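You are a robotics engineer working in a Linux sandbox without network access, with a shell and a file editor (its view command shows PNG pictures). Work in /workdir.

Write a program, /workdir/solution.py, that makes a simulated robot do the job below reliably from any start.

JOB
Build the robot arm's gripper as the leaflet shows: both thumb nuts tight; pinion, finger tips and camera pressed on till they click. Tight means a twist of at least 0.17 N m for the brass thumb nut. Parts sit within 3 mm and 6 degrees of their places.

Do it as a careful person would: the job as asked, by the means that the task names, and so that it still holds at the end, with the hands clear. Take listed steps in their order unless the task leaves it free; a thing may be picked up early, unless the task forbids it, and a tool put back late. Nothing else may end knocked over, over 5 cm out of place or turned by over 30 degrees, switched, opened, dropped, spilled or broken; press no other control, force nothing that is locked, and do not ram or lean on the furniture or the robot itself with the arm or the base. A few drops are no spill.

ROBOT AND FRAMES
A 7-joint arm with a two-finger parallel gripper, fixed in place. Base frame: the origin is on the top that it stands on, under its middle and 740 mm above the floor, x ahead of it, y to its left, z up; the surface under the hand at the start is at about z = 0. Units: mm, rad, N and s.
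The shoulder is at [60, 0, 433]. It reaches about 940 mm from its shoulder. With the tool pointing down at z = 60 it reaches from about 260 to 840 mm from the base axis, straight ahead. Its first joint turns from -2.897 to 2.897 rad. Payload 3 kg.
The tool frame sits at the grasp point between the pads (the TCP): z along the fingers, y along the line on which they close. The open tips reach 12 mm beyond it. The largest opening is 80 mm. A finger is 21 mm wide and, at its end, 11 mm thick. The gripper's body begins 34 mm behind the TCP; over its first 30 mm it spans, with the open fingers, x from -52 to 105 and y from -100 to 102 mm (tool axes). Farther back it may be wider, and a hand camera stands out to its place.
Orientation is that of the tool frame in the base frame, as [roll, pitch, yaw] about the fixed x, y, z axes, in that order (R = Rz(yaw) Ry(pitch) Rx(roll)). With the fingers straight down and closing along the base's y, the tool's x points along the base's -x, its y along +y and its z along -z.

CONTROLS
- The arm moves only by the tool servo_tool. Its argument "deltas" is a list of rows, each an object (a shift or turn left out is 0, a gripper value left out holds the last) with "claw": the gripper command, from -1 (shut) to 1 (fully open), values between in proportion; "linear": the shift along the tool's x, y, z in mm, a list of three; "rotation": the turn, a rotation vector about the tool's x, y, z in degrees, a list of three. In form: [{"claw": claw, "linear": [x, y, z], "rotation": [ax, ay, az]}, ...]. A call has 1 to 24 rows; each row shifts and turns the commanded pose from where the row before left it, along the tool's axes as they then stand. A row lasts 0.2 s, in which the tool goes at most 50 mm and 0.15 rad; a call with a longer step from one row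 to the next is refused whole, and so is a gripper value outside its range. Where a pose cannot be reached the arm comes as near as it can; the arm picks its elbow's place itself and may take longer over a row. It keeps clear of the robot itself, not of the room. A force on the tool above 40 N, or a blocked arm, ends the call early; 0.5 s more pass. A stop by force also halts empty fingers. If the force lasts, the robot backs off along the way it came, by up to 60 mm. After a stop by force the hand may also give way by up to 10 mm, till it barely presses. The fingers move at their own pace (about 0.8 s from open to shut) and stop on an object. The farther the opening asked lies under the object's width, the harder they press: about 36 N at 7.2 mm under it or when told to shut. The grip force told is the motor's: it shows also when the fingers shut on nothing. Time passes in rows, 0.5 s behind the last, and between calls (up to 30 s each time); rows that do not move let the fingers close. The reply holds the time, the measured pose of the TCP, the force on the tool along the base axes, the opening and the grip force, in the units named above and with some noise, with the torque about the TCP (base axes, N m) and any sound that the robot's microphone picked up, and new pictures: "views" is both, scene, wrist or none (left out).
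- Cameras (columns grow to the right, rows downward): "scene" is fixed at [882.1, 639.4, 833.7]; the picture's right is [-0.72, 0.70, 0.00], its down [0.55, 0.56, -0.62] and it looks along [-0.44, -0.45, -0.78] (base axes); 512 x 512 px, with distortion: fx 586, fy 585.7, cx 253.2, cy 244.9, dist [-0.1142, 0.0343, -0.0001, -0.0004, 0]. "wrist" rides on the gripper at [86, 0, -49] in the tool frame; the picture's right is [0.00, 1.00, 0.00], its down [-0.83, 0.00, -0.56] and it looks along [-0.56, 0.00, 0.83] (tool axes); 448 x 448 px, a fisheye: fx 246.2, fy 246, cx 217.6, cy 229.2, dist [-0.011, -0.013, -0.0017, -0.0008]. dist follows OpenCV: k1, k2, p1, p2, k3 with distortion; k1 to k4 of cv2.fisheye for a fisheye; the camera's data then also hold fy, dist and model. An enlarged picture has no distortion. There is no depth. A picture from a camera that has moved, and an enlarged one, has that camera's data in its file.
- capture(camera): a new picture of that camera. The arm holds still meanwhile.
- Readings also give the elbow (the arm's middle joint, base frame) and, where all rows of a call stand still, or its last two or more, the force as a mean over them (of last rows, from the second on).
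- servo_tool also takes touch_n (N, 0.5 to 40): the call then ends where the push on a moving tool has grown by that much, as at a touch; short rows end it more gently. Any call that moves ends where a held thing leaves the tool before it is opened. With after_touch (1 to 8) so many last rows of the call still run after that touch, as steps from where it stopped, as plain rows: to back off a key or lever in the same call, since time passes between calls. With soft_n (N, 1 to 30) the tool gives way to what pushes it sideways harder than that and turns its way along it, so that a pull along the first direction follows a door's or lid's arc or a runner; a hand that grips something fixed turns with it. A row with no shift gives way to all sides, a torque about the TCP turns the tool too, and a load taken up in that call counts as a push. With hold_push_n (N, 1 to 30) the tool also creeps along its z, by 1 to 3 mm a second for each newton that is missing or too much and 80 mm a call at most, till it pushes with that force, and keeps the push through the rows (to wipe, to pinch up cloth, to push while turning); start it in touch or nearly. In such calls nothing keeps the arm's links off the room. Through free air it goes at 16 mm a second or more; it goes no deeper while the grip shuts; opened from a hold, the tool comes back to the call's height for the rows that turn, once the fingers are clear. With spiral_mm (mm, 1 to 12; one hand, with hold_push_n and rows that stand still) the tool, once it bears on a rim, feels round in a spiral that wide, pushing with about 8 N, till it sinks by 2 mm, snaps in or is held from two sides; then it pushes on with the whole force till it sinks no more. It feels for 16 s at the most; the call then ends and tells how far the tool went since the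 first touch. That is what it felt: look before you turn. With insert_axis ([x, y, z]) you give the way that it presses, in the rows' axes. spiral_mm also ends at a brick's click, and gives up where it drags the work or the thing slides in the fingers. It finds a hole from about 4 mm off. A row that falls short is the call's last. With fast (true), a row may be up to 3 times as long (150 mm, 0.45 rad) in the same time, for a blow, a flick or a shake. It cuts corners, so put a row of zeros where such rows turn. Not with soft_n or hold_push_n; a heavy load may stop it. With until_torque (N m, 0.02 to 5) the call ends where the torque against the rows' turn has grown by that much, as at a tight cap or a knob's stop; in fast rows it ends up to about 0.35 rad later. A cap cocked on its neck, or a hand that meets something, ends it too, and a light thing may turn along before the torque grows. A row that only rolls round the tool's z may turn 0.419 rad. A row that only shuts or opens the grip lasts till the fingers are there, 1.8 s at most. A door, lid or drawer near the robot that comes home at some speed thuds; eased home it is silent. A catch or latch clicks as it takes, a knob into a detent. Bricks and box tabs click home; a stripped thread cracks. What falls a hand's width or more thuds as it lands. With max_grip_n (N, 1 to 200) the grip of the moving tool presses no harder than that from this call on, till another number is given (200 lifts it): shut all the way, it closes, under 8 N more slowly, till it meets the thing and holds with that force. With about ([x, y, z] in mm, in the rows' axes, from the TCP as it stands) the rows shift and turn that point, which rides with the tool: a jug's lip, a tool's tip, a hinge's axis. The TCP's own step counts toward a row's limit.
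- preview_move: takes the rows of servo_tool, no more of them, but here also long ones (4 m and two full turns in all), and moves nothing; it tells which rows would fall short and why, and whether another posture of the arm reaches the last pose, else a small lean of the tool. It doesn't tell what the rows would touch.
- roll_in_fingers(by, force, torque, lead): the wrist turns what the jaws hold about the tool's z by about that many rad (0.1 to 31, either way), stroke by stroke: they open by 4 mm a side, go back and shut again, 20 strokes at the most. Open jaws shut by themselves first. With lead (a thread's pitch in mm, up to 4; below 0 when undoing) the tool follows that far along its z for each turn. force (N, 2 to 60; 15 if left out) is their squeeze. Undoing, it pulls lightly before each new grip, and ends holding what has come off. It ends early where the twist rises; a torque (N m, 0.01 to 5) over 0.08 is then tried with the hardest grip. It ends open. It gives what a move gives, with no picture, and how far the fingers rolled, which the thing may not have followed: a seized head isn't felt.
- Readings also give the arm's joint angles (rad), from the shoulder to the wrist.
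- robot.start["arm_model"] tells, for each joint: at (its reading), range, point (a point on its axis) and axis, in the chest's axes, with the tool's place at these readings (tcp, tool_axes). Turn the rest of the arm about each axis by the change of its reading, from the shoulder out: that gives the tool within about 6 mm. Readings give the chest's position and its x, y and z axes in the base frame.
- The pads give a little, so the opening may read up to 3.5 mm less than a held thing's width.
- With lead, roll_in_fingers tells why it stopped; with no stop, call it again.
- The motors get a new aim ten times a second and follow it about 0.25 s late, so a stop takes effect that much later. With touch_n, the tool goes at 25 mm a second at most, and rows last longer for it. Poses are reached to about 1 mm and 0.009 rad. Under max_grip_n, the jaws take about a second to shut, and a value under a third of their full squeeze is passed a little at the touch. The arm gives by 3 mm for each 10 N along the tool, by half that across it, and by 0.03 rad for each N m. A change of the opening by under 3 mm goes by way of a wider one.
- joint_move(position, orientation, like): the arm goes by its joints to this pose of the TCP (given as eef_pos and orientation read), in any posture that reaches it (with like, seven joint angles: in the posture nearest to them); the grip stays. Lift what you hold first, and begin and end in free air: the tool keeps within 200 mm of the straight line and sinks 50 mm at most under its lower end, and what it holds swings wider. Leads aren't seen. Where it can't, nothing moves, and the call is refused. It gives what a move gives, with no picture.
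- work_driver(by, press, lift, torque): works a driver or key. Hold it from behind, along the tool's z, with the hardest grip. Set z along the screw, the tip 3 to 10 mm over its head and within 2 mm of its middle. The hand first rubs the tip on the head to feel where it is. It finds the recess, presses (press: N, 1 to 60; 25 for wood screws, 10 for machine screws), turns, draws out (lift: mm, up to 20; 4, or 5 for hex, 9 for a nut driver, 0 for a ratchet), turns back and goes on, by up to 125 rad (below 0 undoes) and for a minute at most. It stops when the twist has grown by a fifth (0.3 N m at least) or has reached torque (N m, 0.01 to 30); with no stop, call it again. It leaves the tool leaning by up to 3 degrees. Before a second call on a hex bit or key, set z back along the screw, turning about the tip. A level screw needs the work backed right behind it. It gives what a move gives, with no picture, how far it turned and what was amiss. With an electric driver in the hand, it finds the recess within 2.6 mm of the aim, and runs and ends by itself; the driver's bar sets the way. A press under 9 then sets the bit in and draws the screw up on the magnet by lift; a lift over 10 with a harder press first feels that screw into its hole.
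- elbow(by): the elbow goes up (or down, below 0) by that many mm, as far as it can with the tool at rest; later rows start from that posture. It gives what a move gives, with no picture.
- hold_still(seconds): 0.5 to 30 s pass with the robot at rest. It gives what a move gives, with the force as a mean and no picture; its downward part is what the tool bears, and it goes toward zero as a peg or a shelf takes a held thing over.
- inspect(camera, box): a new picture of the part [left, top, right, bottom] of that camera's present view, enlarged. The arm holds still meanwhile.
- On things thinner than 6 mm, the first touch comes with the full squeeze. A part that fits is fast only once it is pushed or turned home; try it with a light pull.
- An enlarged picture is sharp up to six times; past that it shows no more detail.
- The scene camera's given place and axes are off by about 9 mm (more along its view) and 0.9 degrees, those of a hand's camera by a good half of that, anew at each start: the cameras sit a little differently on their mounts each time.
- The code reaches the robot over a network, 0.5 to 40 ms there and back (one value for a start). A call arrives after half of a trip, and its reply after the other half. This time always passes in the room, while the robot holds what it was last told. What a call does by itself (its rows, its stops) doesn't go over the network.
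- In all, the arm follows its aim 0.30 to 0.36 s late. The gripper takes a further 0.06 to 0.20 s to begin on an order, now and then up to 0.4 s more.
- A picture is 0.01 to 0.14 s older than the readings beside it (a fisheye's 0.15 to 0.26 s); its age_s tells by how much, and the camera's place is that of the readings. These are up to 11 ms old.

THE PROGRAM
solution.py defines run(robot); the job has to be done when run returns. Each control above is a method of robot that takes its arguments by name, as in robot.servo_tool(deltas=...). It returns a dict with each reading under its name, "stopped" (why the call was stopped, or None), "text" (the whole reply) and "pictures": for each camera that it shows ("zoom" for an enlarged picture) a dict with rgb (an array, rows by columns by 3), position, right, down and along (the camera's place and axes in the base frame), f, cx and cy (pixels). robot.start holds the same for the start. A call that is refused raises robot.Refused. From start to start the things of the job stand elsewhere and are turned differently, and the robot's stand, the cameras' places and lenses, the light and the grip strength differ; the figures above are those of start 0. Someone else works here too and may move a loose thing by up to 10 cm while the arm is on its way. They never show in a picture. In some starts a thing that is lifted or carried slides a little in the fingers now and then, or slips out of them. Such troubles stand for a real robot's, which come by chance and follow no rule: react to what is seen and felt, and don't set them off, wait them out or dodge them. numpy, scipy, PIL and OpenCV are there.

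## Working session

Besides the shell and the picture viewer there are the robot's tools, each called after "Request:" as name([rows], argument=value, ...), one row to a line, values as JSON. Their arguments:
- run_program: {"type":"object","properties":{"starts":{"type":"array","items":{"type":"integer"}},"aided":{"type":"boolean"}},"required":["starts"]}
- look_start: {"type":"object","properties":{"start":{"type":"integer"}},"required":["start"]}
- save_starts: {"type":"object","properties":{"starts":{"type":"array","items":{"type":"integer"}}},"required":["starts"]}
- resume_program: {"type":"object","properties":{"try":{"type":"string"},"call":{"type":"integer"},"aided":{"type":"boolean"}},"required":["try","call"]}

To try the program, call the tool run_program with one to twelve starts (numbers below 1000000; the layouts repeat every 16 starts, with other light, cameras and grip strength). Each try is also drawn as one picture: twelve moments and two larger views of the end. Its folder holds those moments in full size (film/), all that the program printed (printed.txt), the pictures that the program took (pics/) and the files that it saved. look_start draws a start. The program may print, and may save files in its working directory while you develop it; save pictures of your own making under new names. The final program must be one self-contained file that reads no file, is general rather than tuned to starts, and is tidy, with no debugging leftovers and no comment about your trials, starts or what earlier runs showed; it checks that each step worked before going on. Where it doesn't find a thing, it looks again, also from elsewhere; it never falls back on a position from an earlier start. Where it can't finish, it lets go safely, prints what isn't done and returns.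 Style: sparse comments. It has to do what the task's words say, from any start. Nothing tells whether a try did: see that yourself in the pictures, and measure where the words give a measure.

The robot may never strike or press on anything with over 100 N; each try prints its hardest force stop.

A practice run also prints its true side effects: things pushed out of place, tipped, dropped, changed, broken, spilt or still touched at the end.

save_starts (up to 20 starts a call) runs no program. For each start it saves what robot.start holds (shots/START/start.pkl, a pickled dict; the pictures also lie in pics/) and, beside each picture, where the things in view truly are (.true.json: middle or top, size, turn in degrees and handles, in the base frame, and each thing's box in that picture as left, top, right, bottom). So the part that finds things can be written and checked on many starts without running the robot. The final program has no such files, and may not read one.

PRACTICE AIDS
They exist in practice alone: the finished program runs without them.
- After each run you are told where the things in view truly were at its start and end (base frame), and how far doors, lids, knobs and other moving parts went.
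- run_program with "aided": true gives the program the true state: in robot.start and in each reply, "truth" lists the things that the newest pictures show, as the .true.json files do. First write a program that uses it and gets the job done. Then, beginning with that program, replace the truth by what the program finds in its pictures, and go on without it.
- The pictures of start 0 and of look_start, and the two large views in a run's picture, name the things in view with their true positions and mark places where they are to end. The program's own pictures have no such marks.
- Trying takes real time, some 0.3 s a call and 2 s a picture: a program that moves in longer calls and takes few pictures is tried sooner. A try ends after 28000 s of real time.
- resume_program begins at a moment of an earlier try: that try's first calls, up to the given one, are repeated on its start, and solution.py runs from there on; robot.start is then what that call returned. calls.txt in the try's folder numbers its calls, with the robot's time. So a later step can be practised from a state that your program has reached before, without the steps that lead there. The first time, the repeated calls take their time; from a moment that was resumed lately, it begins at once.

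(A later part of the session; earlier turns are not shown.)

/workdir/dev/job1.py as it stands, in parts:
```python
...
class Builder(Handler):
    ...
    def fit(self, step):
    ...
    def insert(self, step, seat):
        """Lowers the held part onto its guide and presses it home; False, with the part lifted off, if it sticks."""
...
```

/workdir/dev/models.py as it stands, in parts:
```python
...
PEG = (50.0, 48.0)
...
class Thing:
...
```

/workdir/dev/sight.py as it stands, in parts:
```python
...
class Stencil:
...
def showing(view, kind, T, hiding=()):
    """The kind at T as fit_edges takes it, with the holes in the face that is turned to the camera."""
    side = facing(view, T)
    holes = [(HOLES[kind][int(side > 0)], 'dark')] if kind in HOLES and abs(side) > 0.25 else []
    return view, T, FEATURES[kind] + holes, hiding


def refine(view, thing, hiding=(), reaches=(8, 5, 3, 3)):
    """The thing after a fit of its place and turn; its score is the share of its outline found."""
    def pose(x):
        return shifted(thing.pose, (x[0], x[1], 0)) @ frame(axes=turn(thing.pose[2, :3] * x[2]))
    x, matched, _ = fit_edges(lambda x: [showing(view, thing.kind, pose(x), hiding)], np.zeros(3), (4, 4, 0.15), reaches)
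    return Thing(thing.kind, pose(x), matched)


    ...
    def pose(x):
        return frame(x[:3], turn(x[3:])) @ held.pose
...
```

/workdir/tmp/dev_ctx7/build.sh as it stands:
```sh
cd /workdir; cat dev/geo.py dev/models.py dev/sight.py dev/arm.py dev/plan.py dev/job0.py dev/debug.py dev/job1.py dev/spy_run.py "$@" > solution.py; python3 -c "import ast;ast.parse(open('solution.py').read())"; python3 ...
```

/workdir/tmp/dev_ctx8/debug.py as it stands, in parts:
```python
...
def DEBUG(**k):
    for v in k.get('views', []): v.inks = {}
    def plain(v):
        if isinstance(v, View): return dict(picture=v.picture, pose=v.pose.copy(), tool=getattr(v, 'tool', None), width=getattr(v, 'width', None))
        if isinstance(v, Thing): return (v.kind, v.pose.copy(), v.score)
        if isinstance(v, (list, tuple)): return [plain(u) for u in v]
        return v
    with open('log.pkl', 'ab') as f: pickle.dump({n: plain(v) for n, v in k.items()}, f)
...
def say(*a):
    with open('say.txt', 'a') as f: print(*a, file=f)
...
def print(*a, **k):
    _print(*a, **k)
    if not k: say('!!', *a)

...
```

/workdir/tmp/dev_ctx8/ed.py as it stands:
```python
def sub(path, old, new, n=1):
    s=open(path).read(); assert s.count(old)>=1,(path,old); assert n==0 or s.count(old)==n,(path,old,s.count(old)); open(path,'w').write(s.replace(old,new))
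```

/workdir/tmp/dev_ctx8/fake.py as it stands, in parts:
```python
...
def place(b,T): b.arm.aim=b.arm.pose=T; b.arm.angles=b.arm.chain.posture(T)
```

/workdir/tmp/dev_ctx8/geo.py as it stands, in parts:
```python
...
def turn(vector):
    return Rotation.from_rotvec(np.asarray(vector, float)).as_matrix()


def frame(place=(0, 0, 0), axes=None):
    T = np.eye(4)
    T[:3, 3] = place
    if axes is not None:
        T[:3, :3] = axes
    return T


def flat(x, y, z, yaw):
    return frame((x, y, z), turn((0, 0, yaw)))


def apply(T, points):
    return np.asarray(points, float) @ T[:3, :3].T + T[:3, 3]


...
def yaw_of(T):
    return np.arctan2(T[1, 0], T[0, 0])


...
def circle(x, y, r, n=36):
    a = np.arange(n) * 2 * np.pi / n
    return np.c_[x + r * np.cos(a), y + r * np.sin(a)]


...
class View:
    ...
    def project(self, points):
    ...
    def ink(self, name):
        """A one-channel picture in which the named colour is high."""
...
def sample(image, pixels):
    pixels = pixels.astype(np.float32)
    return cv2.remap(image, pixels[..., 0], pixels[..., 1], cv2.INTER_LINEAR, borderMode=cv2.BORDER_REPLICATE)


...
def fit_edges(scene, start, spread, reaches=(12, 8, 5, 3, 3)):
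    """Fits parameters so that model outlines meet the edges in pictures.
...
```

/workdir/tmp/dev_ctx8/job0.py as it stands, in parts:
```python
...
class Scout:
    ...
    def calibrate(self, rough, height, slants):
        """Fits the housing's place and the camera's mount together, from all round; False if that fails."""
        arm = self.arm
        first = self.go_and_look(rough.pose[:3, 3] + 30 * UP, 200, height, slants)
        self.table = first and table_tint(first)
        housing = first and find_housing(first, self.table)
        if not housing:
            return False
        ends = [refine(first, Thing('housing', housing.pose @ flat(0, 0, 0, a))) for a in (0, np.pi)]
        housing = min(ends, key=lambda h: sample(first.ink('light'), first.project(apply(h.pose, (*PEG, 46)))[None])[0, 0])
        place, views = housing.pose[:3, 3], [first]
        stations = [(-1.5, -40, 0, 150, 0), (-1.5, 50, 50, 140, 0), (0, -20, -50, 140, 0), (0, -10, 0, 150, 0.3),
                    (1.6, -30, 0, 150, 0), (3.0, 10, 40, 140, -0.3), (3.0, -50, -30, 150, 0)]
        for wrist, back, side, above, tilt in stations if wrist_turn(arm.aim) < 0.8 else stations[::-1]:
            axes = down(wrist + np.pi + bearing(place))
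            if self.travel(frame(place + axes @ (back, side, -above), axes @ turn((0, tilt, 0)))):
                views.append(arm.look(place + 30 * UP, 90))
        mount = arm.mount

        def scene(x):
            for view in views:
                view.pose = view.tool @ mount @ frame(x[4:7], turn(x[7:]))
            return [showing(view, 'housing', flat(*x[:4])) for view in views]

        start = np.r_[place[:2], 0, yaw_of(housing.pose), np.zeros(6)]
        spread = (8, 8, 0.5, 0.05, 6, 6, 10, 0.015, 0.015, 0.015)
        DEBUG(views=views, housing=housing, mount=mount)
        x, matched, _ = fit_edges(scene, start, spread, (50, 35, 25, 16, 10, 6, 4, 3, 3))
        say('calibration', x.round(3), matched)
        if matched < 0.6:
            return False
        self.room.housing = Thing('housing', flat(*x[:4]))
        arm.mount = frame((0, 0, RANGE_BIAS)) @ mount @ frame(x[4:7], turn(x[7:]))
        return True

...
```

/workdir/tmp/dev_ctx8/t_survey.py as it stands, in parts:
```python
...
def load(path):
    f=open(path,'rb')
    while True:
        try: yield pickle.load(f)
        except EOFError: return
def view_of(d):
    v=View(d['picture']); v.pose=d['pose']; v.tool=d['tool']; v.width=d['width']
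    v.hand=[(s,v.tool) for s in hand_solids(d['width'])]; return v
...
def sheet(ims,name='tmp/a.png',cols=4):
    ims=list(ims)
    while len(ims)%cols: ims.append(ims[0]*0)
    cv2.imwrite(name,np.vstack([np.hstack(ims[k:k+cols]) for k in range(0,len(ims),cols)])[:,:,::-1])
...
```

```bash
cd /workdir; sed -n 140,322p dev/geo.py; cat > tmp/t13.py <<'E'
import sys; sys.path.insert(0,'dev')
from t_survey import *
d=next(d for d in load(sys.argv[1]) if 'views' in d)
vs=[view_of(v) for v in d['views']]
h=Thing(*d['housing'])
v=vs[0]; v.pose=v.tool@d['mount']
im=v.rgb.copy()
for a in (0,np.pi):
    hh=refine(v,Thing('housing',h.pose@flat(0,0,0,a)))
    p=v.project(apply(hh.pose,(*PEG,46)))
    print(a,hh.score,hh.pose[:2,3],sample(v.ink('light'),p[None])[0,0],p)
    cv2.circle(im,tuple(p[0].round().astype(int).tolist()),2,(255,0,0) if a==0 else (0,0,255),-1)
sheet([im]+[u.rgb for u in vs[1:4]],cols=2)
E
python3 tmp/t13.py runs/051_start117/log.pkl
```

```text
        self.picture = picture
        self.rgb = np.asarray(picture['rgb'])
        self.focal = np.array([picture['f'], picture.get('fy', picture['f'])])
        self.centre = np.array([picture['cx'], picture['cy']])
        self.model = picture.get('model')
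        self.dist = np.asarray(picture.get('dist', ()), float)
        axes = np.array([picture['right'], picture['down'], picture['along']], float)
        u, _, vt = np.linalg.svd(axes)
        self.pose = frame(picture['position'], (u @ vt).T)
        self.inks = {}
        self.hand = []

    def depth(self, points):
        return (points - self.pose[:3, 3]) @ self.pose[:3, 2]

    def project(self, points):
        q = (np.atleast_2d(points) - self.pose[:3, 3]) @ self.pose[:3, :3]
        if self.model == 'fisheye':
            r = np.maximum(np.hypot(q[:, 0], q[:, 1]), 1e-9)
            t = np.arctan2(r, q[:, 2])
            xy = q[:, :2] * (t * np.polyval([*self.dist[::-1], 1], np.minimum(t * t, 2)) / r)[:, None]
        else:
            xy = q[:, :2] / np.maximum(q[:, 2:], 1e-3)
            if self.model:
                r2 = np.minimum((xy ** 2).sum(1, keepdims=True), 1)
                xy = xy * (1 + self.dist[0] * r2 + self.dist[1] * r2 ** 2)
        return xy * self.focal + self.centre

    def rays(self, pixels):
        seen = (np.atleast_2d(pixels) - self.centre) / self.focal
        if self.model == 'fisheye':
            r = np.maximum(np.linalg.norm(seen, axis=1), 1e-9)
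            t = r
            for _ in range(6):
                t = r / np.polyval([*self.dist[::-1], 1], np.minimum(t * t, 2))
            q = np.c_[seen * (np.sin(t) / r)[:, None], np.cos(t)]
        else:
            xy = seen
            for _ in range(6 if self.model else 0):
                r2 = (xy ** 2).sum(1, keepdims=True)
                xy = seen / (1 + self.dist[0] * r2 + self.dist[1] * r2 ** 2)
            q = np.c_[xy, np.ones(len(xy))]
        return q / np.linalg.norm(q, axis=1, keepdims=True) @ self.pose[:3, :3].T

    def on_level(self, pixels, z):
        rays = self.rays(pixels)
        return self.pose[:3, 3] + rays * ((z - self.pose[2, 3]) / np.minimum(rays[:, 2], -0.02))[:, None]

    def ink(self, name):
        """A one-channel picture in which the named colour is high."""
        if name not in self.inks:
            rgb = cv2.GaussianBlur(self.rgb.astype(np.float32), (0, 0), 0.8)
            r, g, b = np.moveaxis(rgb, 2, 0)
            total = r + g + b + 45
            self.inks[name] = {
                'light': lambda: total / total.mean() / 2,
                'dark': lambda: -total / total.mean() / 2,
                'black': lambda: -1.5 * (2 * g - r - b) / total - total / total.mean() / 2,
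                'white': lambda: (r - 0.3 * g) / total.mean() * 2,
                'blue': lambda: (2 * b - r - g) / total,
                'warm': lambda: 2 * (r - b) / total,
                'green': lambda: 3 * (2 * g - r - b) / total - total / total.mean() / 3,
            }[name]()
        return self.inks[name]


def sample(image, pixels):
    pixels = pixels.astype(np.float32)
    return cv2.remap(image, pixels[..., 0], pixels[..., 1], cv2.INTER_LINEAR, borderMode=cv2.BORDER_REPLICATE)


def hull_of(view, solid, T):
    """The solid's outline in the picture: corner numbers, pixels, outward normals, radius in pixels."""
    corners = apply(T, solid.corners)
    pixels = view.project(corners)
    order = cv2.convexHull(pixels.astype(np.float32), returnPoints=False)[:, 0]
    ring = pixels[order]
    sides = np.roll(ring, -1, 0) - ring
    normals = np.c_[sides[:, 1], -sides[:, 0]] / np.maximum(np.linalg.norm(sides, axis=1, keepdims=True), 1e-9)
    return order, ring, normals, solid.radius * view.focal[0] / max(view.depth(corners.mean(0)), 1)


def within(hull, pixels, margin):
    _, ring, normals, radius = hull
    return (pixels @ normals.T - (ring * normals).sum(1)).max(1) < radius + margin


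def outline(view, solids, T, hiding=(), spacing=4.0):
    """Points on the joint outline of the solids: in their frame, normals in the picture, radii."""
    hulls = [hull_of(view, s, T) for s in solids]
    points, normals, radii, owner = [], [], [], []
    for i, (solid, (order, ring, outward, _)) in enumerate(zip(solids, hulls)):
        ends = np.r_[0, np.cumsum(np.linalg.norm(np.roll(ring, -1, 0) - ring, axis=1))]
        at = np.linspace(0, ends[-1], int(np.clip(ends[-1] / spacing, 4, 400)), endpoint=False) + 1e-3
        side = np.clip(np.searchsorted(ends, at) - 1, 0, len(order) - 1)
        share = ((at - ends[side]) / np.maximum(np.diff(ends)[side], 1e-9))[:, None]
        points.append(solid.corners[order[side]] * (1 - share) + solid.corners[np.roll(order, -1)[side]] * share)
        normals.append(outward[side])
        radii.append(np.full(len(at), solid.radius))
        owner.append(np.full(len(at), i))
    points, normals, radii, owner = map(np.concatenate, (points, normals, radii, owner))
    pixels = edge_pixels(view, apply(T, points), normals, radii)
    keep = ((pixels > 4) & (pixels < np.array(view.rgb.shape[1::-1]) - 5)).all(1)
    for i, hull in enumerate(hulls):
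        keep &= (owner == i) | ~within(hull, pixels + 2 * normals, 0.3)
    for solid, place in view.hand:
        keep &= ~within(hull_of(view, solid, place), pixels, 5)
    keep &= ~behind(view.pose[:3, 3], apply(T, points), hiding)
    return points[keep], normals[keep], radii[keep]


def edge_pixels(view, points, normals, radii):
    """Where rounded edges show: a sphere off the lens axis is drawn wider."""
    rays = points - view.pose[:3, 3]
    across = np.c_[-normals[:, 1], normals[:, 0], np.zeros(len(normals))] @ view.pose[:3, :3].T
    out = np.cross(across, rays)
    out /= np.maximum(np.linalg.norm(out, axis=1, keepdims=True), 1e-9)
    return view.project(points + out * radii[:, None])


def find_edges(view, ink, pixels, normals, reach):
    """The offsets along the normals at which the ink drops most, and the size of the drop."""
    steps = np.arange(-reach - 3, reach + 3.1, 0.5)
    line = pixels[:, None] + normals[:, None] * steps[:, None]
    side = np.c_[-normals[:, 1], normals[:, 0]][:, None]
    level = sum(sample(view.ink(ink), line + k * side) for k in (-1, 0, 1)) / 3
    drop = level[:, :-4] - level[:, 4:]
    at = steps[2:-2]
    best = np.argmax((drop * np.exp(-0.5 * (at / (reach + 1)) ** 2))[:, 2:-2], axis=1) + 2
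    rows = np.arange(len(pixels))
    strength = drop[rows, best]
    colour = sum(sample(view.rgb.astype(np.float32), line + k * side) for k in (-1, 0, 1))
    change = np.linalg.norm(colour[:, :-4] - colour[:, 4:], axis=2)
    near = best[:, None] + np.arange(-2, 3)
    best = np.clip(best + np.argmax(change[rows[:, None], near], axis=1) - 2, 1, len(at) - 2)
    a, b, c = (change[rows, best + k] for k in (-1, 0, 1))
    return at[best] + 0.25 * np.clip((a - c) / np.minimum(a - 2 * b + c, -1e-6), -2, 2), strength


def fit_edges(scene, start, spread, reaches=(12, 8, 5, 3, 3)):
    """Fits parameters so that model outlines meet the edges in pictures.

    scene(x) lists (view, pose, features, hiding), a feature being (solids, ink); spread is
    how far each parameter is expected to lie from its start. Returns the parameters, the
    share of the outline that was matched, and the parameters' standard errors.
    """
    start, spread = np.asarray(start, float), np.asarray(spread, float)
    x = start.copy()
    step = np.minimum(spread * 1e-3, 1e-3)
    for reach in reaches:
        marks = []
        for i, (view, T, features, hiding) in enumerate(scene(x)):
            found = []
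            for solids, ink in features:
                points, normals, radii = outline(view, solids, T, hiding)
                if len(points):
                    pixels = edge_pixels(view, apply(T, points), normals, radii)
                    offset, strength = find_edges(view, ink, pixels, normals, reach)
                    bulge = ((pixels - view.project(apply(T, points))) * normals).sum(1)
                    leeway = np.maximum(0.45 * view.focal[0] / np.linalg.norm(apply(T, points) - view.pose[:3, 3], axis=1), 1.5)
                    found.append((points, normals, (pixels * normals).sum(1) + offset - bulge, strength, leeway))
            if found:
                marks.append((i, *map(np.concatenate, zip(*found))))
        if not marks:
            return x, 0.0, spread

        def misses(x):
            now = scene(x)
            return np.concatenate([(now[i][0].project(apply(now[i][1], p)) * n).sum(1) - at for i, p, n, at, *_ in marks])

        trust = np.clip((np.concatenate([m[4] for m in marks]) - 0.01) / 0.05, 0, 1)
        miss = misses(x)
        J = np.array([(misses(x + d) - miss) / d.sum() for d in np.diag(step)]).T
        move = np.zeros(len(x))
        for scale in np.geomspace(reach, max(reach / 4, 0.7), 8):
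            left = miss + J @ move
            weight = trust / (1 + (left / scale) ** 2) ** 2 / 9
            H = J.T @ (J * weight[:, None]) + np.diag(spread ** -2.0)
            move = -np.linalg.solve(H, J.T @ (miss * weight) + (x - start) / spread ** 2)
        x = x + move
    scene(x)
    matched = np.mean((np.abs(miss + J @ move) < np.concatenate([m[5] for m in marks])) & (trust > 0.3))
    return x, matched, np.sqrt(np.diag(np.linalg.inv(H)))
0 0.30246913580246915 [458.1 136.7] 0.7324675 [[151.1  49.8]]
3.141592653589793 0.4166666666666667 [457.6 136.8] 0.76114583 [[268.3 133.8]]
```

View /workdir/tmp/a.png

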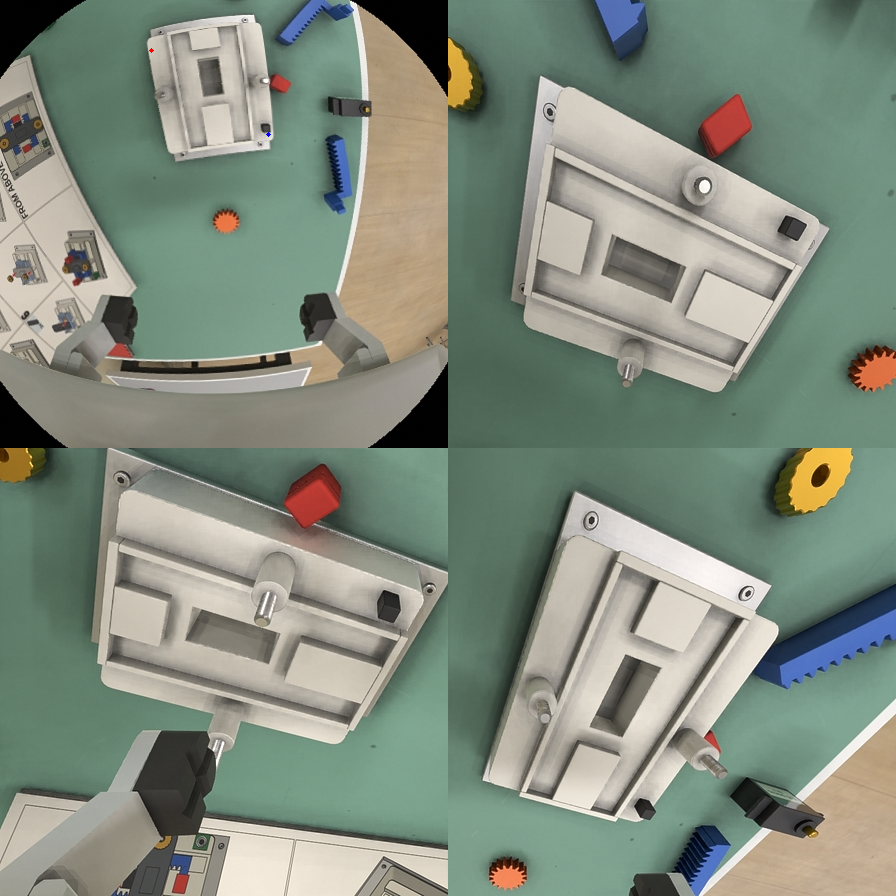

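```bash
cd /workdir; cat > tmp/t14.py <<'E'
import sys,glob; sys.path.insert(0,'dev')
from t_survey import *
cv2.setNumThreads(1)
for path in sorted(glob.glob(sys.argv[1])):
    try: d=next(d for d in load(path) if 'views' in d)
    except StopIteration: continue
    views=[view_of(v) for v in d['views']]
    h=Thing(*d['housing']); mount=d['mount']
    def scene(x):
        for view in views: view.pose = view.tool @ mount @ frame(x[4:7], turn(x[7:]))
        return [showing(view, 'housing', flat(*x[:4])) for view in views]
    out=[]; t0=time.time()
    for a in (0,np.pi):
        start=np.r_[h.pose[:2,3],0,yaw_of(h.pose)+a,np.zeros(6)]
        x,m,_=fit_edges(scene,start,(8, 8, 0.5, 0.05, 6, 6, 10, 0.015, 0.015, 0.015),(50, 35, 25, 16, 10, 6, 4, 3, 3))
        sh=np.median([sample(v.ink('light'),v.project(apply(flat(*x[:4]),(*PEG,44)))[None])[0,0] for v in views])
        out.append(f'{m:.2f} {sh:.2f}')
    print(path.split('/')[1],len(views),out,round(time.time()-t0,1),flush=True)
E
export OMP_NUM_THREADS=1; (python3 tmp/t14.py 'runs/051*/log.pkl' > tmp/o1.txt & python3 tmp/t14.py 'runs/04[89]*/log.pkl' > tmp/o2.txt; wait); cat tmp/o1.txt tmp/o2.txt
```

```text
051_start109 8 ['0.91 0.27', '0.76 0.72'] 2.9
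051_start110 8 ['0.93 0.27', '0.78 0.68'] 2.6
051_start111 8 ['0.94 0.27', '0.79 0.66'] 2.7
051_start112 8 ['0.89 0.28', '0.74 0.65'] 2.8
051_start113 8 ['0.92 0.29', '0.77 0.66'] 3.0
051_start114 8 ['0.92 0.27', '0.77 0.69'] 2.5
051_start115 8 ['0.89 0.28', '0.74 0.68'] 2.3
051_start116 8 ['0.94 0.28', '0.79 0.67'] 2.6
051_start117 8 ['0.78 0.67', '0.93 0.28'] 2.4
051_start118 8 ['0.92 0.28', '0.77 0.71'] 2.5
051_start119 8 ['0.94 0.28', '0.79 0.67'] 2.5
051_start120 8 ['0.92 0.28', '0.76 0.66'] 2.5
048_start86 8 ['0.93 0.30', '0.78 0.68'] 3.3
048_start87 8 ['0.93 0.29', '0.78 0.66'] 3.1
048_start88 8 ['0.94 0.28', '0.79 0.64'] 2.8
048_start89 8 ['0.95 0.31', '0.80 0.65'] 3.4
048_start90 8 ['0.92 0.28', '0.77 0.66'] 3.1
048_start91 8 ['0.93 0.28', '0.78 0.67'] 2.5
048_start92 8 ['0.91 0.28', '0.76 0.66'] 2.4
048_start93 8 ['0.94 0.26', '0.78 0.69'] 2.4
048_start94 8 ['0.93 0.28', '0.77 0.63'] 3.1
048_start95 8 ['0.92 0.28', '0.76 0.65'] 3.1
048_start96 8 ['0.92 0.28', '0.78 0.67'] 2.8
048_start97 8 ['0.91 0.29', '0.76 0.67'] 2.3
049_start100 8 ['0.93 0.29', '0.78 0.67'] 2.4
049_start101 8 ['0.92 0.28', '0.77 0.67'] 2.7
049_start102 8 ['0.92 0.27', '0.77 0.73'] 2.5
049_start103 8 ['0.94 0.28', '0.79 0.64'] 2.4
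049_start104 8 ['0.93 0.29', '0.78 0.62'] 2.3
049_start105 8 ['0.92 0.29', '0.77 0.63'] 2.4
049_start106 8 ['0.93 0.26', '0.79 0.69'] 2.3
049_start107 8 ['0.92 0.28', '0.77 0.66'] 2.3
049_start108 8 ['0.92 0.27', '0.78 0.67'] 2.6
049_start95 8 ['0.93 0.28', '0.78 0.65'] 2.5
049_start98 8 ['0.92 0.29', '0.77 0.64'] 2.4
049_start99 8 ['0.93 0.29', '0.79 0.63'] 2.5
```

```bash
cd /workdir; cp -r dev tmp/dev_ctx9; python3 - <<'E'
import sys; sys.path.insert(0,'dev')
from ed import sub
sub('dev/job0.py','''        ends = [refine(first, Thing('housing', housing.pose @ flat(0, 0, 0, a))) for a in (0, np.pi)]
        housing = min(ends, key=lambda h: sample(first.ink('light'), first.project(apply(h.pose, (*PEG, 46)))[None])[0, 0])
''','''        housing = refine(first, housing)
''')
sub('dev/job0.py','''        start = np.r_[place[:2], 0, yaw_of(housing.pose), np.zeros(6)]
        spread = (8, 8, 0.5, 0.05, 6, 6, 10, 0.015, 0.015, 0.015)
        DEBUG(views=views, housing=housing, mount=mount)
        x, matched, _ = fit_edges(scene, start, spread, (50, 35, 25, 16, 10, 6, 4, 3, 3))
        say('calibration', x.round(3), matched)
        if matched < 0.6:
''','''        either_end = [np.r_[place[:2], 0, yaw_of(housing.pose) + a, np.zeros(6)] for a in (0, np.pi)]
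        spread = (8, 8, 0.5, 0.05, 6, 6, 10, 0.015, 0.015, 0.015)
        DEBUG(views=views, housing=housing, mount=mount)
        x, matched, _ = max((fit_edges(scene, start, spread, (50, 35, 25, 16, 10, 6, 4, 3, 3)) for start in either_end),
                            key=lambda fit: fit[1])
        say('calibration', x.round(3), matched)
        if matched < 0.75:
''')
E
sh dev/build.sh; cat dev/arm.py; cat dev/plan.py; grep -h calibration runs/0[345]*/say.txt | awk '{print $NF}' | sort -n | head -8
```

```text
# ---------------------------------------------------------------- the arm's shape and reach

SHOULDER = np.array([60.0, 0.0, 433.0])
GIVE = 0.3  # mm per N along the tool
MAST_BEARING = 1.86  # beyond it the forearm meets the mast


def down(yaw):
    c, s = np.cos(yaw), np.sin(yaw)
    return np.array([[c, s, 0], [s, -c, 0], [0, 0, -1.0]])


def backed(T, by):
    return shifted(T, -by * T[:3, 2])


def raised(T, height):
    return shifted(T, UP * max(height - T[2, 3], 0))


def lean_of(T):
    axis = np.cross(-UP, T[:3, 2])
    return unit(axis) * np.arctan2(np.linalg.norm(axis), -T[2, 2])


def bearing(place):
    return np.arctan2(place[1] - SHOULDER[1], place[0] - SHOULDER[0])


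def wrist_turn(T):
    """How far the hand is turned on the arm, counted so that its blind sector is never crossed."""
    return wrap(yaw_of(turn(-lean_of(T)) @ T[:3, :3]) - np.pi - bearing(T[:3, 3]) - 0.785) + 0.785


def wrist_of(T):
    flange = T[:3, 3] - 207 * T[:3, 2]
    inward = np.cross(T[:3, 2], np.cross(SHOULDER - flange, T[:3, 2]))
    return flange + 88 * unit(inward)


def in_reach(T):
    wrist = wrist_of(T)
    span = np.linalg.norm(wrist - SHOULDER)
    if not (228 < span < 708 and -1.9 < wrist_turn(T) < 3.45 and bearing(wrist) < MAST_BEARING):
        return False
    slope = np.arccos((wrist - SHOULDER)[2] / span) + np.arccos((span ** 2 + 392.8 ** 2 - 326.6 ** 2) / (2 * span * 392.8)) + 0.212
    inward, _, along = T[:3, 2] @ turn((0, 0, bearing(wrist))) @ turn((0, slope, 0))
    return inward > 0 or along > np.cos(0.5)


# The hand in the tool frame, as blocks (x0, x1, y0, y1, front) that reach back for good.
HAND_BODY = np.array([(-35, 35, -104, 104, -28), (-55, 0, -24, 24, -42.5), (-45, 0, -60, 60, -40), (-46, 0, -78, 78, -45),
                      (-52, 0, -72, 72, -52), (79, 103, -15, 15, -46), (0, 103, -15, 15, -57), (-55, 55, -45, 45, -95)])


def hand_blocks(opening):
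    h = opening / 2
    fingers = [(-10.5, 10.5, *sorted((side * h, side * (h + thick))), front)
               for side in (-1, 1) for thick, front in ((11.5, 12), (23, -3.5), (28, -19.5))]
    return np.vstack([fingers, HAND_BODY])


def corners_of(blocks):
    return np.array([(x, y, front) for x0, x1, y0, y1, front in blocks for x in (x0, x1) for y in (y0, y1)])


def hand_solids(opening):
    """What shows of the hand in its own camera."""
    h = opening / 2
    fingers = [Solid([(x, side * y, z) for x in (-10.5, 10.5) for y, z in section])
               for side in (-1, 1) for section in (((h, 12), (h + 11.5, 12), (h, -9), (h + 12, -9)),
                                                   ((h + 7, -3), (h + 13, -3), (h + 12, -34), (h + 27, -34), (h + 27, -20)))]
    return [*fingers, box(-32, 32, -102, 102, -100, -33)]


def line_between(A, B, step):
    """Poses on the straight way from A to B, one to a row."""
    shift, spin = (B - A)[:3, 3], rotation_between(A, B)
    rows = int(max(np.linalg.norm(shift) / step, np.linalg.norm(spin) / 0.13)) + 1
    return [frame(A[:3, 3] + u * shift, turn(u * spin) @ A[:3, :3]) for u in np.arange(1, rows + 1) / rows]


def lines_through(corners, step):
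    return [T for A, B in zip(corners, corners[1:]) if not np.allclose(A, B) for T in line_between(A, B, step)]


def rows_through(start, poses):
    steps = [inverse(A) @ B for A, B in zip([start, *poses], poses)]
    return [{'linear': D[:3, 3].tolist(), 'rotation': Rotation.from_matrix(D[:3, :3]).as_rotvec(degrees=True).tolist()}
            for D in steps]


class Chain:
    """The arm's joints."""

    def __init__(self, start):
        model = start['arm_model']
        chest = frame(start['chest position'], np.array(start['chest axes']).T)
        self.zero, self.limits = np.array(model['at']), np.array(model['range']).T
        self.points, self.axes = apply(chest, model['point']), np.array(model['axis']) @ chest[:3, :3].T
        self.tool = chest @ frame(model['tcp'], np.array(model['tool_axes']).T)

    def forward(self, angles):
        T, axes, points = np.eye(4), [], []
        for point, axis, R in zip(self.points, self.axes, turn(self.axes * (angles - self.zero)[:, None])):
            axes.append(T[:3, :3] @ axis)
            points.append(apply(T, point))
            T = T @ frame(point - R @ point, R)
        return T @ self.tool, np.array(axes), np.array(points)

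    def posture(self, T):
        """Joint angles for the pose, with the elbow up and the forearm untwisted; None if out of reach."""
        angles = np.array([bearing(wrist_of(T)), 0.4, 0, 2.2, 0, 0.5, -wrist_turn(T)])
        freedom = np.diag([1, 1, 0.3, 1, 0.3, 1, 1])
        for _ in range(60):
            now, axes, points = self.forward(angles)
            miss = np.r_[(T - now)[:3, 3] / 300, rotation_between(now, T)]
            if np.linalg.norm(miss) < 1e-3:
                return angles
            J = np.vstack([np.cross(axes, now[:3, 3] - points).T / 300, axes.T])
            step = freedom @ J.T @ np.linalg.solve(J @ freedom @ J.T + 0.002 * np.eye(6), miss)
            angles = np.clip(angles + step / max(np.abs(step).max() / 0.3, 1), self.limits[0] + 0.04, self.limits[1] - 0.04)
        return None


# ---------------------------------------------------------------- driving the arm

class Arm:
    def __init__(self, robot):
        self.robot = robot
        self.chain = Chain(robot.start)
        self.clicked = False
        self.note(robot.start)
        self.aim = self.pose.copy()
        self.lens = View(robot.start['pictures']['wrist'])
        self.mount = inverse(self.pose) @ self.lens.pose
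        self.at_rest = True

    def note(self, reply):
        self.reply = reply
        self.pose = frame(reply['eef_pos'], Rotation.from_euler('xyz', reply['orientation']).as_matrix())
        self.angles = np.array(reply['joint angles'])
        self.width = reply['grip_width']
        self.force = np.array(reply.get('mean force', reply['contact_force']))
        self.twist = reply['moment'][2]
        for sound in re.findall(r'\b(snap|click|pop)\b', ' '.join(re.findall(r'heard:.*', reply['text']))):
            self.clicked = sound != 'pop'
        self.bumped = 'passed its limit' in (reply.get('stopped') or '')

    def follow(self, poses, **options):
        """Runs through the poses; False if the call was cut short or fell short."""
        rows = rows_through(self.aim, poses)
        self.at_rest = False
        for first in range(0, len(rows), 24):
            self.note(self.robot.servo_tool(deltas=rows[first:first + 24], **options))
            text, miss = self.reply['text'], np.linalg.norm((poses[:first + 24][-1] - self.pose)[:3, 3])
            if self.reply['stopped'] or 'commanded pose' in text or miss > (2.5 if 'out of reach' in text else 15):
                self.aim = self.pose.copy()
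                return False
        self.aim = poses[-1]
        return True

    def move(self, T, step=45.0, rest=0, **options):
        done = self.follow(line_between(self.aim, T, step) + [T] * rest, **options)
        self.at_rest = done and rest > 1
        return done

    def along(self, corners):
        """Goes in straight lines through the corners."""
        poses = lines_through(corners, 30)
        return not poses or self.follow(poses)

    def swing(self, T, angles):
        """Goes to T by the joints; False if that is refused or cut short."""
        try:
            self.note(self.robot.joint_move(position=T[:3, 3].tolist(), like=angles.tolist(),
                                            orientation=Rotation.from_matrix(T[:3, :3]).as_euler('xyz').tolist()))
        except self.robot.Refused:
            return False
        self.at_rest = False
        self.aim = self.pose.copy() if self.reply['stopped'] else T
        return not self.reply['stopped']

    def spin(self, to, place):
        """Turns the last joint alone to that angle, ending with the TCP at place."""
        angles = np.r_[self.angles[:6], to]
        return self.swing(frame(place, down(yaw_of(self.pose) + self.angles[6] - to)), angles)

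    def press(self, force, rows=6, **options):
        self.follow([self.aim] * rows, hold_push_n=force, **options)
        self.aim = backed(self.pose, -GIVE * abs(self.force[2]))

    def ease_off(self):
        """Takes the push off what the hand bears on, without pulling at it."""
        self.follow([self.aim] * 2)
        self.move(shifted(self.aim, GIVE * (self.force[2] - 1) * UP))
        self.aim[2, 3] = self.pose[2, 3]

    def settle(self, T, within=0.4):
        """Goes to T and takes out what the arm misses it by."""
        self.move(T, 20, rest=2)
        for _ in range(3):
            miss, askew = (T - self.pose)[:3, 3], rotation_between(self.pose, T)
            if np.hypot(*miss[:2]) < within and np.linalg.norm(askew) < 0.012:
                break
            self.move(frame(self.aim[:3, 3] + 0.7 * miss, turn(0.6 * askew) @ self.aim[:3, :3]), rest=2)

    def grip(self, opening, force=200):
        self.note(self.robot.servo_tool(deltas=[{'claw': float(np.clip(opening / 40 - 1, -1, 1))}], max_grip_n=force))

    def pixel_of(self, points, T):
        self.lens.pose = T @ self.mount
        return self.lens.project(points)

    def look(self, point, half):
        """An enlarged picture that spans `half` mm to each side of the point."""
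        if not self.at_rest:
            self.note(self.robot.hold_still(seconds=0.5))
            self.at_rest = True
        centre = self.pixel_of(point, self.pose)[0]
        reach = max(np.arctan2(half, np.linalg.norm(point - self.lens.pose[:3, 3])) * self.lens.focal[0], 30)
        if reach > 125:
            view = View(self.robot.capture(camera='wrist')['pictures']['wrist'])
        else:
            centre = np.clip(centre, reach, len(self.lens.rgb) - reach)
            box = [int(v) for v in (*(centre - reach), *(centre + reach))]
            view = View(self.robot.inspect(camera='wrist', box=box)['pictures']['zoom'])
        view.tool, view.pose = self.pose.copy(), self.pose @ self.mount
        view.hand = [(solid, view.tool) for solid in hand_solids(self.width)]
        return view


# ---------------------------------------------------------------- what stands about

class Room:
    def __init__(self):
        self.housing = None
        self.fixed = [Thing('stand', np.eye(4))]
        self.fitted = []
        self.loose = []
        self.bare = np.zeros(GROUND.shape[:2], bool)

    def things(self, without=None):
        return [thing for thing in self.fixed + self.fitted + self.loose if thing is not without]

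    def points(self, without=None):
        return np.concatenate([thing.points for thing in self.things(without)])

    def forget(self, part):
        self.loose = [other for other in self.loose if other is not part]

    def blocks(self):
        return [block for thing in self.fixed + self.fitted if thing.kind != 'wall' for block in thing.blocks]

    def holds(self, part):
        """Whether the part lies within the work space round the housing."""
        wall = self.fixed[-1]
        return np.linalg.norm(part.middle - self.housing.middle) < 560 and apply(inverse(wall.pose), part.middle)[1] > -150


def clearance(T, blocks, points, most=15.0):
    """How far the hand at T, and the forearm, stay from the points and, but for the finger ends, from the table."""
    least = min(most, apply(T, corners_of(blocks[blocks[:, 4] < 12]))[:, 2].min())
    local = (points - T[:3, 3]) @ T[:3, :3]
    local = local[(np.abs(local[:, 0] - 20) < 90 + most) & (np.abs(local[:, 1]) < 104 + most) & (local[:, 2] < blocks[:, 4].max() + most)]
    for x0, x1, y0, y1, front in blocks:
        x, y, z = local[local[:, 2] < front + least].T
        if len(x):
            gaps = np.maximum([np.abs(x - (x0 + x1) / 2) - (x1 - x0) / 2, np.abs(y - (y0 + y1) / 2) - (y1 - y0) / 2, z - front], 0)
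            least = min(least, np.sqrt((gaps ** 2).sum(0).min()))
    wrist = wrist_of(T)
    high = points[points[:, 2] > wrist[2] - 90]
    for joint, radius in ((wrist, 72), (0.8 * wrist + 0.2 * SHOULDER, 72), (T[:3, 3] - 207 * T[:3, 2], 60)):
        least = min(least, np.linalg.norm(high - joint, axis=1).min(initial=np.inf) - radius)
    return least


def way_up(T, height, room_at, toward):
    """The corners of a clear way from T to that height, giving way toward a pose where it must; T alone if there is none."""
    least = min(10.0, room_at(T) - 1.5)
    outward, across, _ = turn((0, 0, bearing(T[:3, 3]))).T
    moves = [*[(12 * way, np.eye(3)) for way in (UP, -T[:3, 2], outward, -outward, across, -across)],
             *[(0, turn(way)) for way in (0.08 * across, -0.08 * across, 0.15 * UP, -0.15 * UP)]]
    queue, visited = [(0, (), [T])], set()
    while queue and len(visited) < 1000:
        _, taken, poses = heappop(queue)
        P = poses[-1]
        cell = (*np.round((P - T)[:3, 3] / 8), *np.round(rotation_between(T, P) * 15))
        if cell not in visited and (not taken or in_reach(P) and room_at(P) > least):
            if P[2, 3] >= height:
                return [pose for pose, before, after in zip(poses, (-1, *taken), (*taken, -2)) if before != after]
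            for k, (shift, spin) in enumerate(moves):
                Q = frame(P[:3, 3] + shift, spin @ P[:3, :3])
                left = (height - Q[2, 3]) / 4 + np.linalg.norm((toward - Q)[:2, 3]) / 7
                heappush(queue, (len(taken) + left, (*taken, k), [*poses, Q]))
        visited.add(cell)
    return [T]


# ---------------------------------------------------------------- choosing a grip

class Grip:
    """A way to hold a part: the hand's pose on it as it comes in, and once the fingers have turned it square."""

    def __init__(self, kind, pose, square):
        self.kind, self.pose, self.square = kind, pose, square

    @cached_property
    def width(self):
        return self.breadth(self.square)

    @cached_property
    def span(self):
        return self.breadth(self.pose)

    @cached_property
    def depth(self):
        """How far the fingers reach down the part's sides."""
        x, y, z = apply(inverse(self.pose), SURFACES[self.kind]).T
        return 12 - z[(np.abs(x) < 25) & (np.abs(y) < 25)].min(initial=12)

    def breadth(self, pose):
        x, y, z = apply(inverse(pose), SURFACES[self.kind]).T
        return 2 * np.abs(y[(np.abs(x) < 11) & (z < 12.5) & (np.abs(y) < 32)]).max(initial=0)


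def upright_grip(kind, x, y, floor, yaw, lean=0.0, off=0.0, skew=0.0):
    """A grip over (x, y) of a standing part, with the finger ends at height `floor`.

    The hand may lean about its closing line, stand off along the pads, and come in askew.
    """
    hand = frame((off, 0, floor + 5 * np.cos(lean) + 10.5 * abs(np.sin(lean))), down(0) @ turn((0, lean, 0)))
    return Grip(kind, *[backed(flat(x, y, 0, a) @ hand, 7) for a in (yaw + skew, yaw)])


def round_about(x, y, floor, count=4, first=0.0):
    return [(x, y, floor, first + k * 2 * np.pi / count) for k in range(count)]


HOLDS = {
    'servo': round_about(-18, 0, 30.5, 2),
    'pinion': round_about(0, 0, 2.2, 16, np.pi / 16),
    'jaw': round_about(0, 0, 26.5),
    'bridge': round_about(0, 0, 7),
    'nut': round_about(0, 0, 3, 24),
    'tip': round_about(0, 0, 7) + round_about(0, 0, 14),
    'camera': round_about(0, 0, 10) + round_about(0, 0, 14.5),
}
# Holds that do for moving a part aside, each list with its handicap.
SPARE_HOLDS = {
    'servo': [(0, round_about(-10, 0, 22, 2) + round_about(-10, 0, 30.5, 2))],
    'pinion': [(0, HOLDS['pinion']), (0.3, round_about(0, 0, 7, 16, np.pi / 16))],
    'jaw': [(0, HOLDS['jaw']), (0.2, round_about(-35, 22.5, 10, 2)), (0.5, round_about(-62, 22.5, 12, 2))],
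    'bridge': [(0, HOLDS['bridge']), *[(handicap, round_about(0, side * y, 0.8, 2, np.pi / 2))
                                       for handicap, y in ((0.8, 32), (1.0, 42), (1.3, 48), (1.5, 52)) for side in (1, -1)]],
    'nut': [(0, round_about(0, 0, 4, 12)), (0.15, round_about(0, 0, 8, 12))],
    'tip': [(0, round_about(0, 0, 7)), (0.1, round_about(0, 0, 14))],
    'camera': [(0, round_about(0, 0, 8)), (0.1, round_about(0, 0, 14))],
}
GRIPS = {kind: [upright_grip(kind, *hold) for hold in holds] for kind, holds in HOLDS.items()}


def room_to_grip(part, grip, points):
    """The opening to come in with, and the room that it leaves."""
    T = part.pose @ grip.pose
    if in_reach(T) and clearance(T, HAND_BODY, points, 2) > 1.2 and grip.width > 0 and in_reach(backed(T, grip.depth + 20)):
        for gap in (14, 8):
            blocks = hand_blocks(grip.span + gap)
            room = clearance(T, blocks, points, 8)
            if room > (3 if gap > 8 else 1.2) and clearance(T, blocks, part.points, 2) > 1:
                return grip.span + gap, room - (gap < 14)
    return 0, 0


def fitting_grips(points, part, seat, wrist=0.0):
    """Grips with room where the part lies and at its seat, best first: (grip, opening, seat as turned)."""
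    seats = [seat @ flat(0, 0, 0, k * 2 * np.pi / SYMMETRY[part.kind]) for k in range(SYMMETRY[part.kind])]
    options, at_seat = [], {}
    for grip in GRIPS[part.kind]:
        opening, space = room_to_grip(part, grip, points)
        for turned in seats if space > 0 else ():
            T, P = part.pose @ grip.pose, turned @ grip.pose
            key = (*np.round(P[:3, 0], 2), round(P[2, 3]), round(grip.width))
            if key not in at_seat:
                at_seat[key] = clearance(P, hand_blocks(grip.width + 6), points, 6) if in_reach(P) else 0
            if at_seat[key] > 1:
                effort = abs(wrist_turn(T) - wrist) + abs(wrist_turn(P) - wrist_turn(T))
                options.append((0.3 * effort + 0.3 * grip.pose[2, 3] - space - at_seat[key], len(options), grip, opening, turned))
    return [option[2:] for option in sorted(options)]


def shifting_grips(points, part, worst=np.inf):
    """Grips that do for moving the part elsewhere, the least awkward first: (grip, opening)."""
    skews = (0,) if part.kind in ('nut', 'pinion') else (0, -0.15, 0.15, -0.3, 0.3, -0.5, 0.5, -0.7, 0.7)
    ways = [(handicap + 0.8 * abs(lean) + 0.06 * abs(off) + 2.5 * abs(skew), hold, lean, off, skew)
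            for handicap, holds in SPARE_HOLDS[part.kind] for hold in holds
            for off, skew in (product((0, -4, 4, -7, 7), skews) if hold[2] > 1 else product([0], skews[:3]))
            for lean in (0, -0.1, 0.1, -0.2, 0.2, -0.35, 0.35, -0.5, 0.5, 0.65, 0.76, 0.83, 0.88)]
    options = []
    for awkward, hold, lean, off, skew in sorted(ways, key=lambda way: way[0]):
        while options and options[0][0] + 0.1 < awkward:
            yield heappop(options)[2:]
        if awkward > worst:
            break
        grip = upright_grip(part.kind, *hold, lean, off, skew)
        grip.note = (hold[:3], lean, off, skew)
        opening, space = room_to_grip(part, grip, points)
        if space > 0:
            strain = max(abs(np.linalg.norm(wrist_of(part.pose @ grip.pose) - SHOULDER) - 472) - 218, 0)
            heappush(options, (awkward + 0.02 * strain + 3 / (space + 0.5) - 0.35, id(grip), grip, opening))
    yield from (option[2:] for option in sorted(options))


def pinches(kind, axes):
    """Where a hand with these axes gets a fair hold on the part: (its pose there, the pads' contact, width)."""
    local = SURFACES[kind] @ axes
    low, high = local.min(0), local.max(0)
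    for x, z in product(np.arange(low[0] - 4, high[0] + 4, 2.5), np.arange(low[2] - 8, high[2] - 5, 2)):
        across, along = np.abs(local[:, 0] - x), local[:, 2] - z
        between, pads = local[(across < 12.5) & (along < 13.5)], local[(across < 10) & (along < 11.5) & (along > -8)]
        if len(pads) > 8 and between[:, 2].min() - z > -25:
            left, right = between[:, 1].min(), between[:, 1].max()
            sides = [pads[np.abs(pads[:, 1] - y) < 1][:, ::2] for y in (left, right)]
            contact = min(map(len, sides))
            if contact > 3 and right - left < 56 and np.linalg.norm(sides[0].mean(0) - sides[1].mean(0)) < 5:
                yield frame(axes @ (x, (left + right) / 2, z), axes), contact, right - left


def righting_grips(points, part):
    """Grips that turn a toppled part toward upright, best first: (grip, opening, how it is then put down).

    A part that would only fall back on its side is carried as it lies, to a better place.
    """
    up, shape, steady = part.pose[2, :3], SURFACES[part.kind], 0.35 if part.kind == 'servo' else 0.5
    round_part = part.kind in ('nut', 'pinion') and abs(up[2]) < 0.98
    lines = np.array([unit(np.cross(UP, up))] if round_part else np.eye(3)[:2])
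    leans = np.arange(-0.55, 0.91, 0.05)
    hands = down(0) @ turn(np.outer(leans, (0, 1, 0)))
    corners = corners_of(hand_blocks(50))
    lowest = (hands[:, 2] @ corners.T).min(1)
    ways = []
    for line in (line for line in (*lines, *-lines) if abs(line @ up) < 0.6):
        ahead = unit(np.cross(up, line))
        level = turn(-ahead * np.arcsin(line @ up))
        for lean in leans[1::2]:
            axes = np.c_[ahead, line, np.cross(ahead, line)] @ turn((0, lean, 0))
            tilts = np.arccos(np.clip(hands[:, 2] @ axes[2], -1, 1))
            if part.on_side:
                tilts = np.where(tilts < steady, tilts, 0.7 + np.abs(tilts - np.pi / 2))
            for square, contact, width in pinches(part.kind, axes):
                depths = (hands[:, 2] @ apply(inverse(square), shape).T).min(1)
                costs = np.where(lowest > depths + 1.5, np.maximum(tilts, 0.1) + 0.1 * np.abs(leans), np.inf)
                k = np.argmin(costs)
                cost = costs[k] + 0.1 * abs(lean) + 2 / contact + 0.002 * np.linalg.norm(square[:3, 3] - shape.mean(0))
                lie = frame((0, 0, -depths[k]), hands[k]) @ inverse(square)
                poses = [square] if abs(line @ up) < 0.05 else [square, frame(square[:3, 3], level @ axes)]
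                for extra, pose in enumerate(poses):
                    if cost < 4 and apply(part.pose @ pose, corners_of(hand_blocks(width + 14)))[:, 2].min() > 1.5:
                        ways.append((cost + extra * abs(line @ up), len(ways), Grip(part.kind, pose, square), lie))
    chosen = []
    for cost, _, grip, lie in sorted(ways):
        if all(np.linalg.norm(rotation_between(grip.pose, other.pose)) > 0.15 for other, _, _ in chosen):
            opening, space = room_to_grip(part, grip, points)
            if space > 0:
                grip.note = (round(cost, 2), 'lean', np.linalg.norm(lean_of(part.pose @ grip.pose)).round(2), 'left', np.arccos(min(lie[2, 2], 1)).round(2))
                chosen.append((grip, opening, flat(0, 0, 0, yaw_of(part.pose @ grip.pose)) @ lie))
                yield chosen[-1]


def can_tip(part, points):
    """Whether the hand can come leaning far over toward the top of a part that lies on its side."""
    yaw = np.arctan2(part.pose[1, 2], part.pose[0, 2])
    hands = (frame((*part.middle[:2], 16), down(yaw + half) @ turn((0, lean, 0))) for half, lean in ((np.pi, 0.85), (0, -0.5)))
    return any(in_reach(T) and in_reach(backed(T, 50)) and clearance(T, hand_blocks(60), points) > 2.5 for T in hands)


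def free_places(room, part, grip, seat, lie=None):
    """Poses on bare table where the part can be put down from this grip: as in lie, or else ready to be fitted."""
    points, ready = room.points(without=part), lie is None
    lie = flat(0, 0, 0, yaw_of(part.pose)) if ready else lie
    lie = shifted(lie, Thing(part.kind, lie).middle * (-1, -1, 0))
    bare = cv2.distanceTransform(room.bare.astype(np.uint8), cv2.DIST_L2, 5) * CELL
    places = GROUND[::5, ::5][bare[::5, ::5] > 35]
    out = np.linalg.norm(places[:, :2] - SHOULDER[:2], axis=1)
    places = places[(out > 300) & (out < 660) & (np.linalg.norm(places[:, :2] - room.housing.pose[:2, 3], axis=1) > 150)]
    others = cKDTree(points[:, :2])
    effort = (np.linalg.norm(places - part.middle, axis=1) + 0.5 * np.linalg.norm(places - seat[:3, 3], axis=1)
              - 3 * np.minimum(others.query(places[:, :2])[0], 60 + part.radius))
    start, blocks = wrist_turn(part.pose @ grip.square), hand_blocks(grip.width + 14)
    for place in places[np.argsort(effort)][:150]:
        for spin in (0, 0.5, -0.5, 1, -1, 1.6, -1.6, 2.3, -2.3, 3.1):
            there = Thing(part.kind, flat(*place, spin) @ lie)
            foot = there.points[::10, :2]
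            T = there.pose @ grip.square
            if (sample(bare, foot[None] / CELL + len(bare) / 2).min() > 25 and others.query(foot)[0].min() > 25
                    and in_reach(T) and in_reach(backed(T, 80)) and in_reach(raised(T, 100)) and abs(wrist_turn(T) - start) < 3.5
                    and all(clearance(shifted(T, z * UP), blocks, points) > (2.5 if ready or z else 1) for z in (0, 25, 60))
                    and (fitting_grips(points, there, seat) if ready else not there.on_side or can_tip(there, points))):
                yield there.pose
                break
0.7810281781028178
0.8876132930513595
0.8942759504485263
0.895888846593072
0.8978055077452668
0.9011034769935456
0.9074615947329919
0.9092796346273614
```

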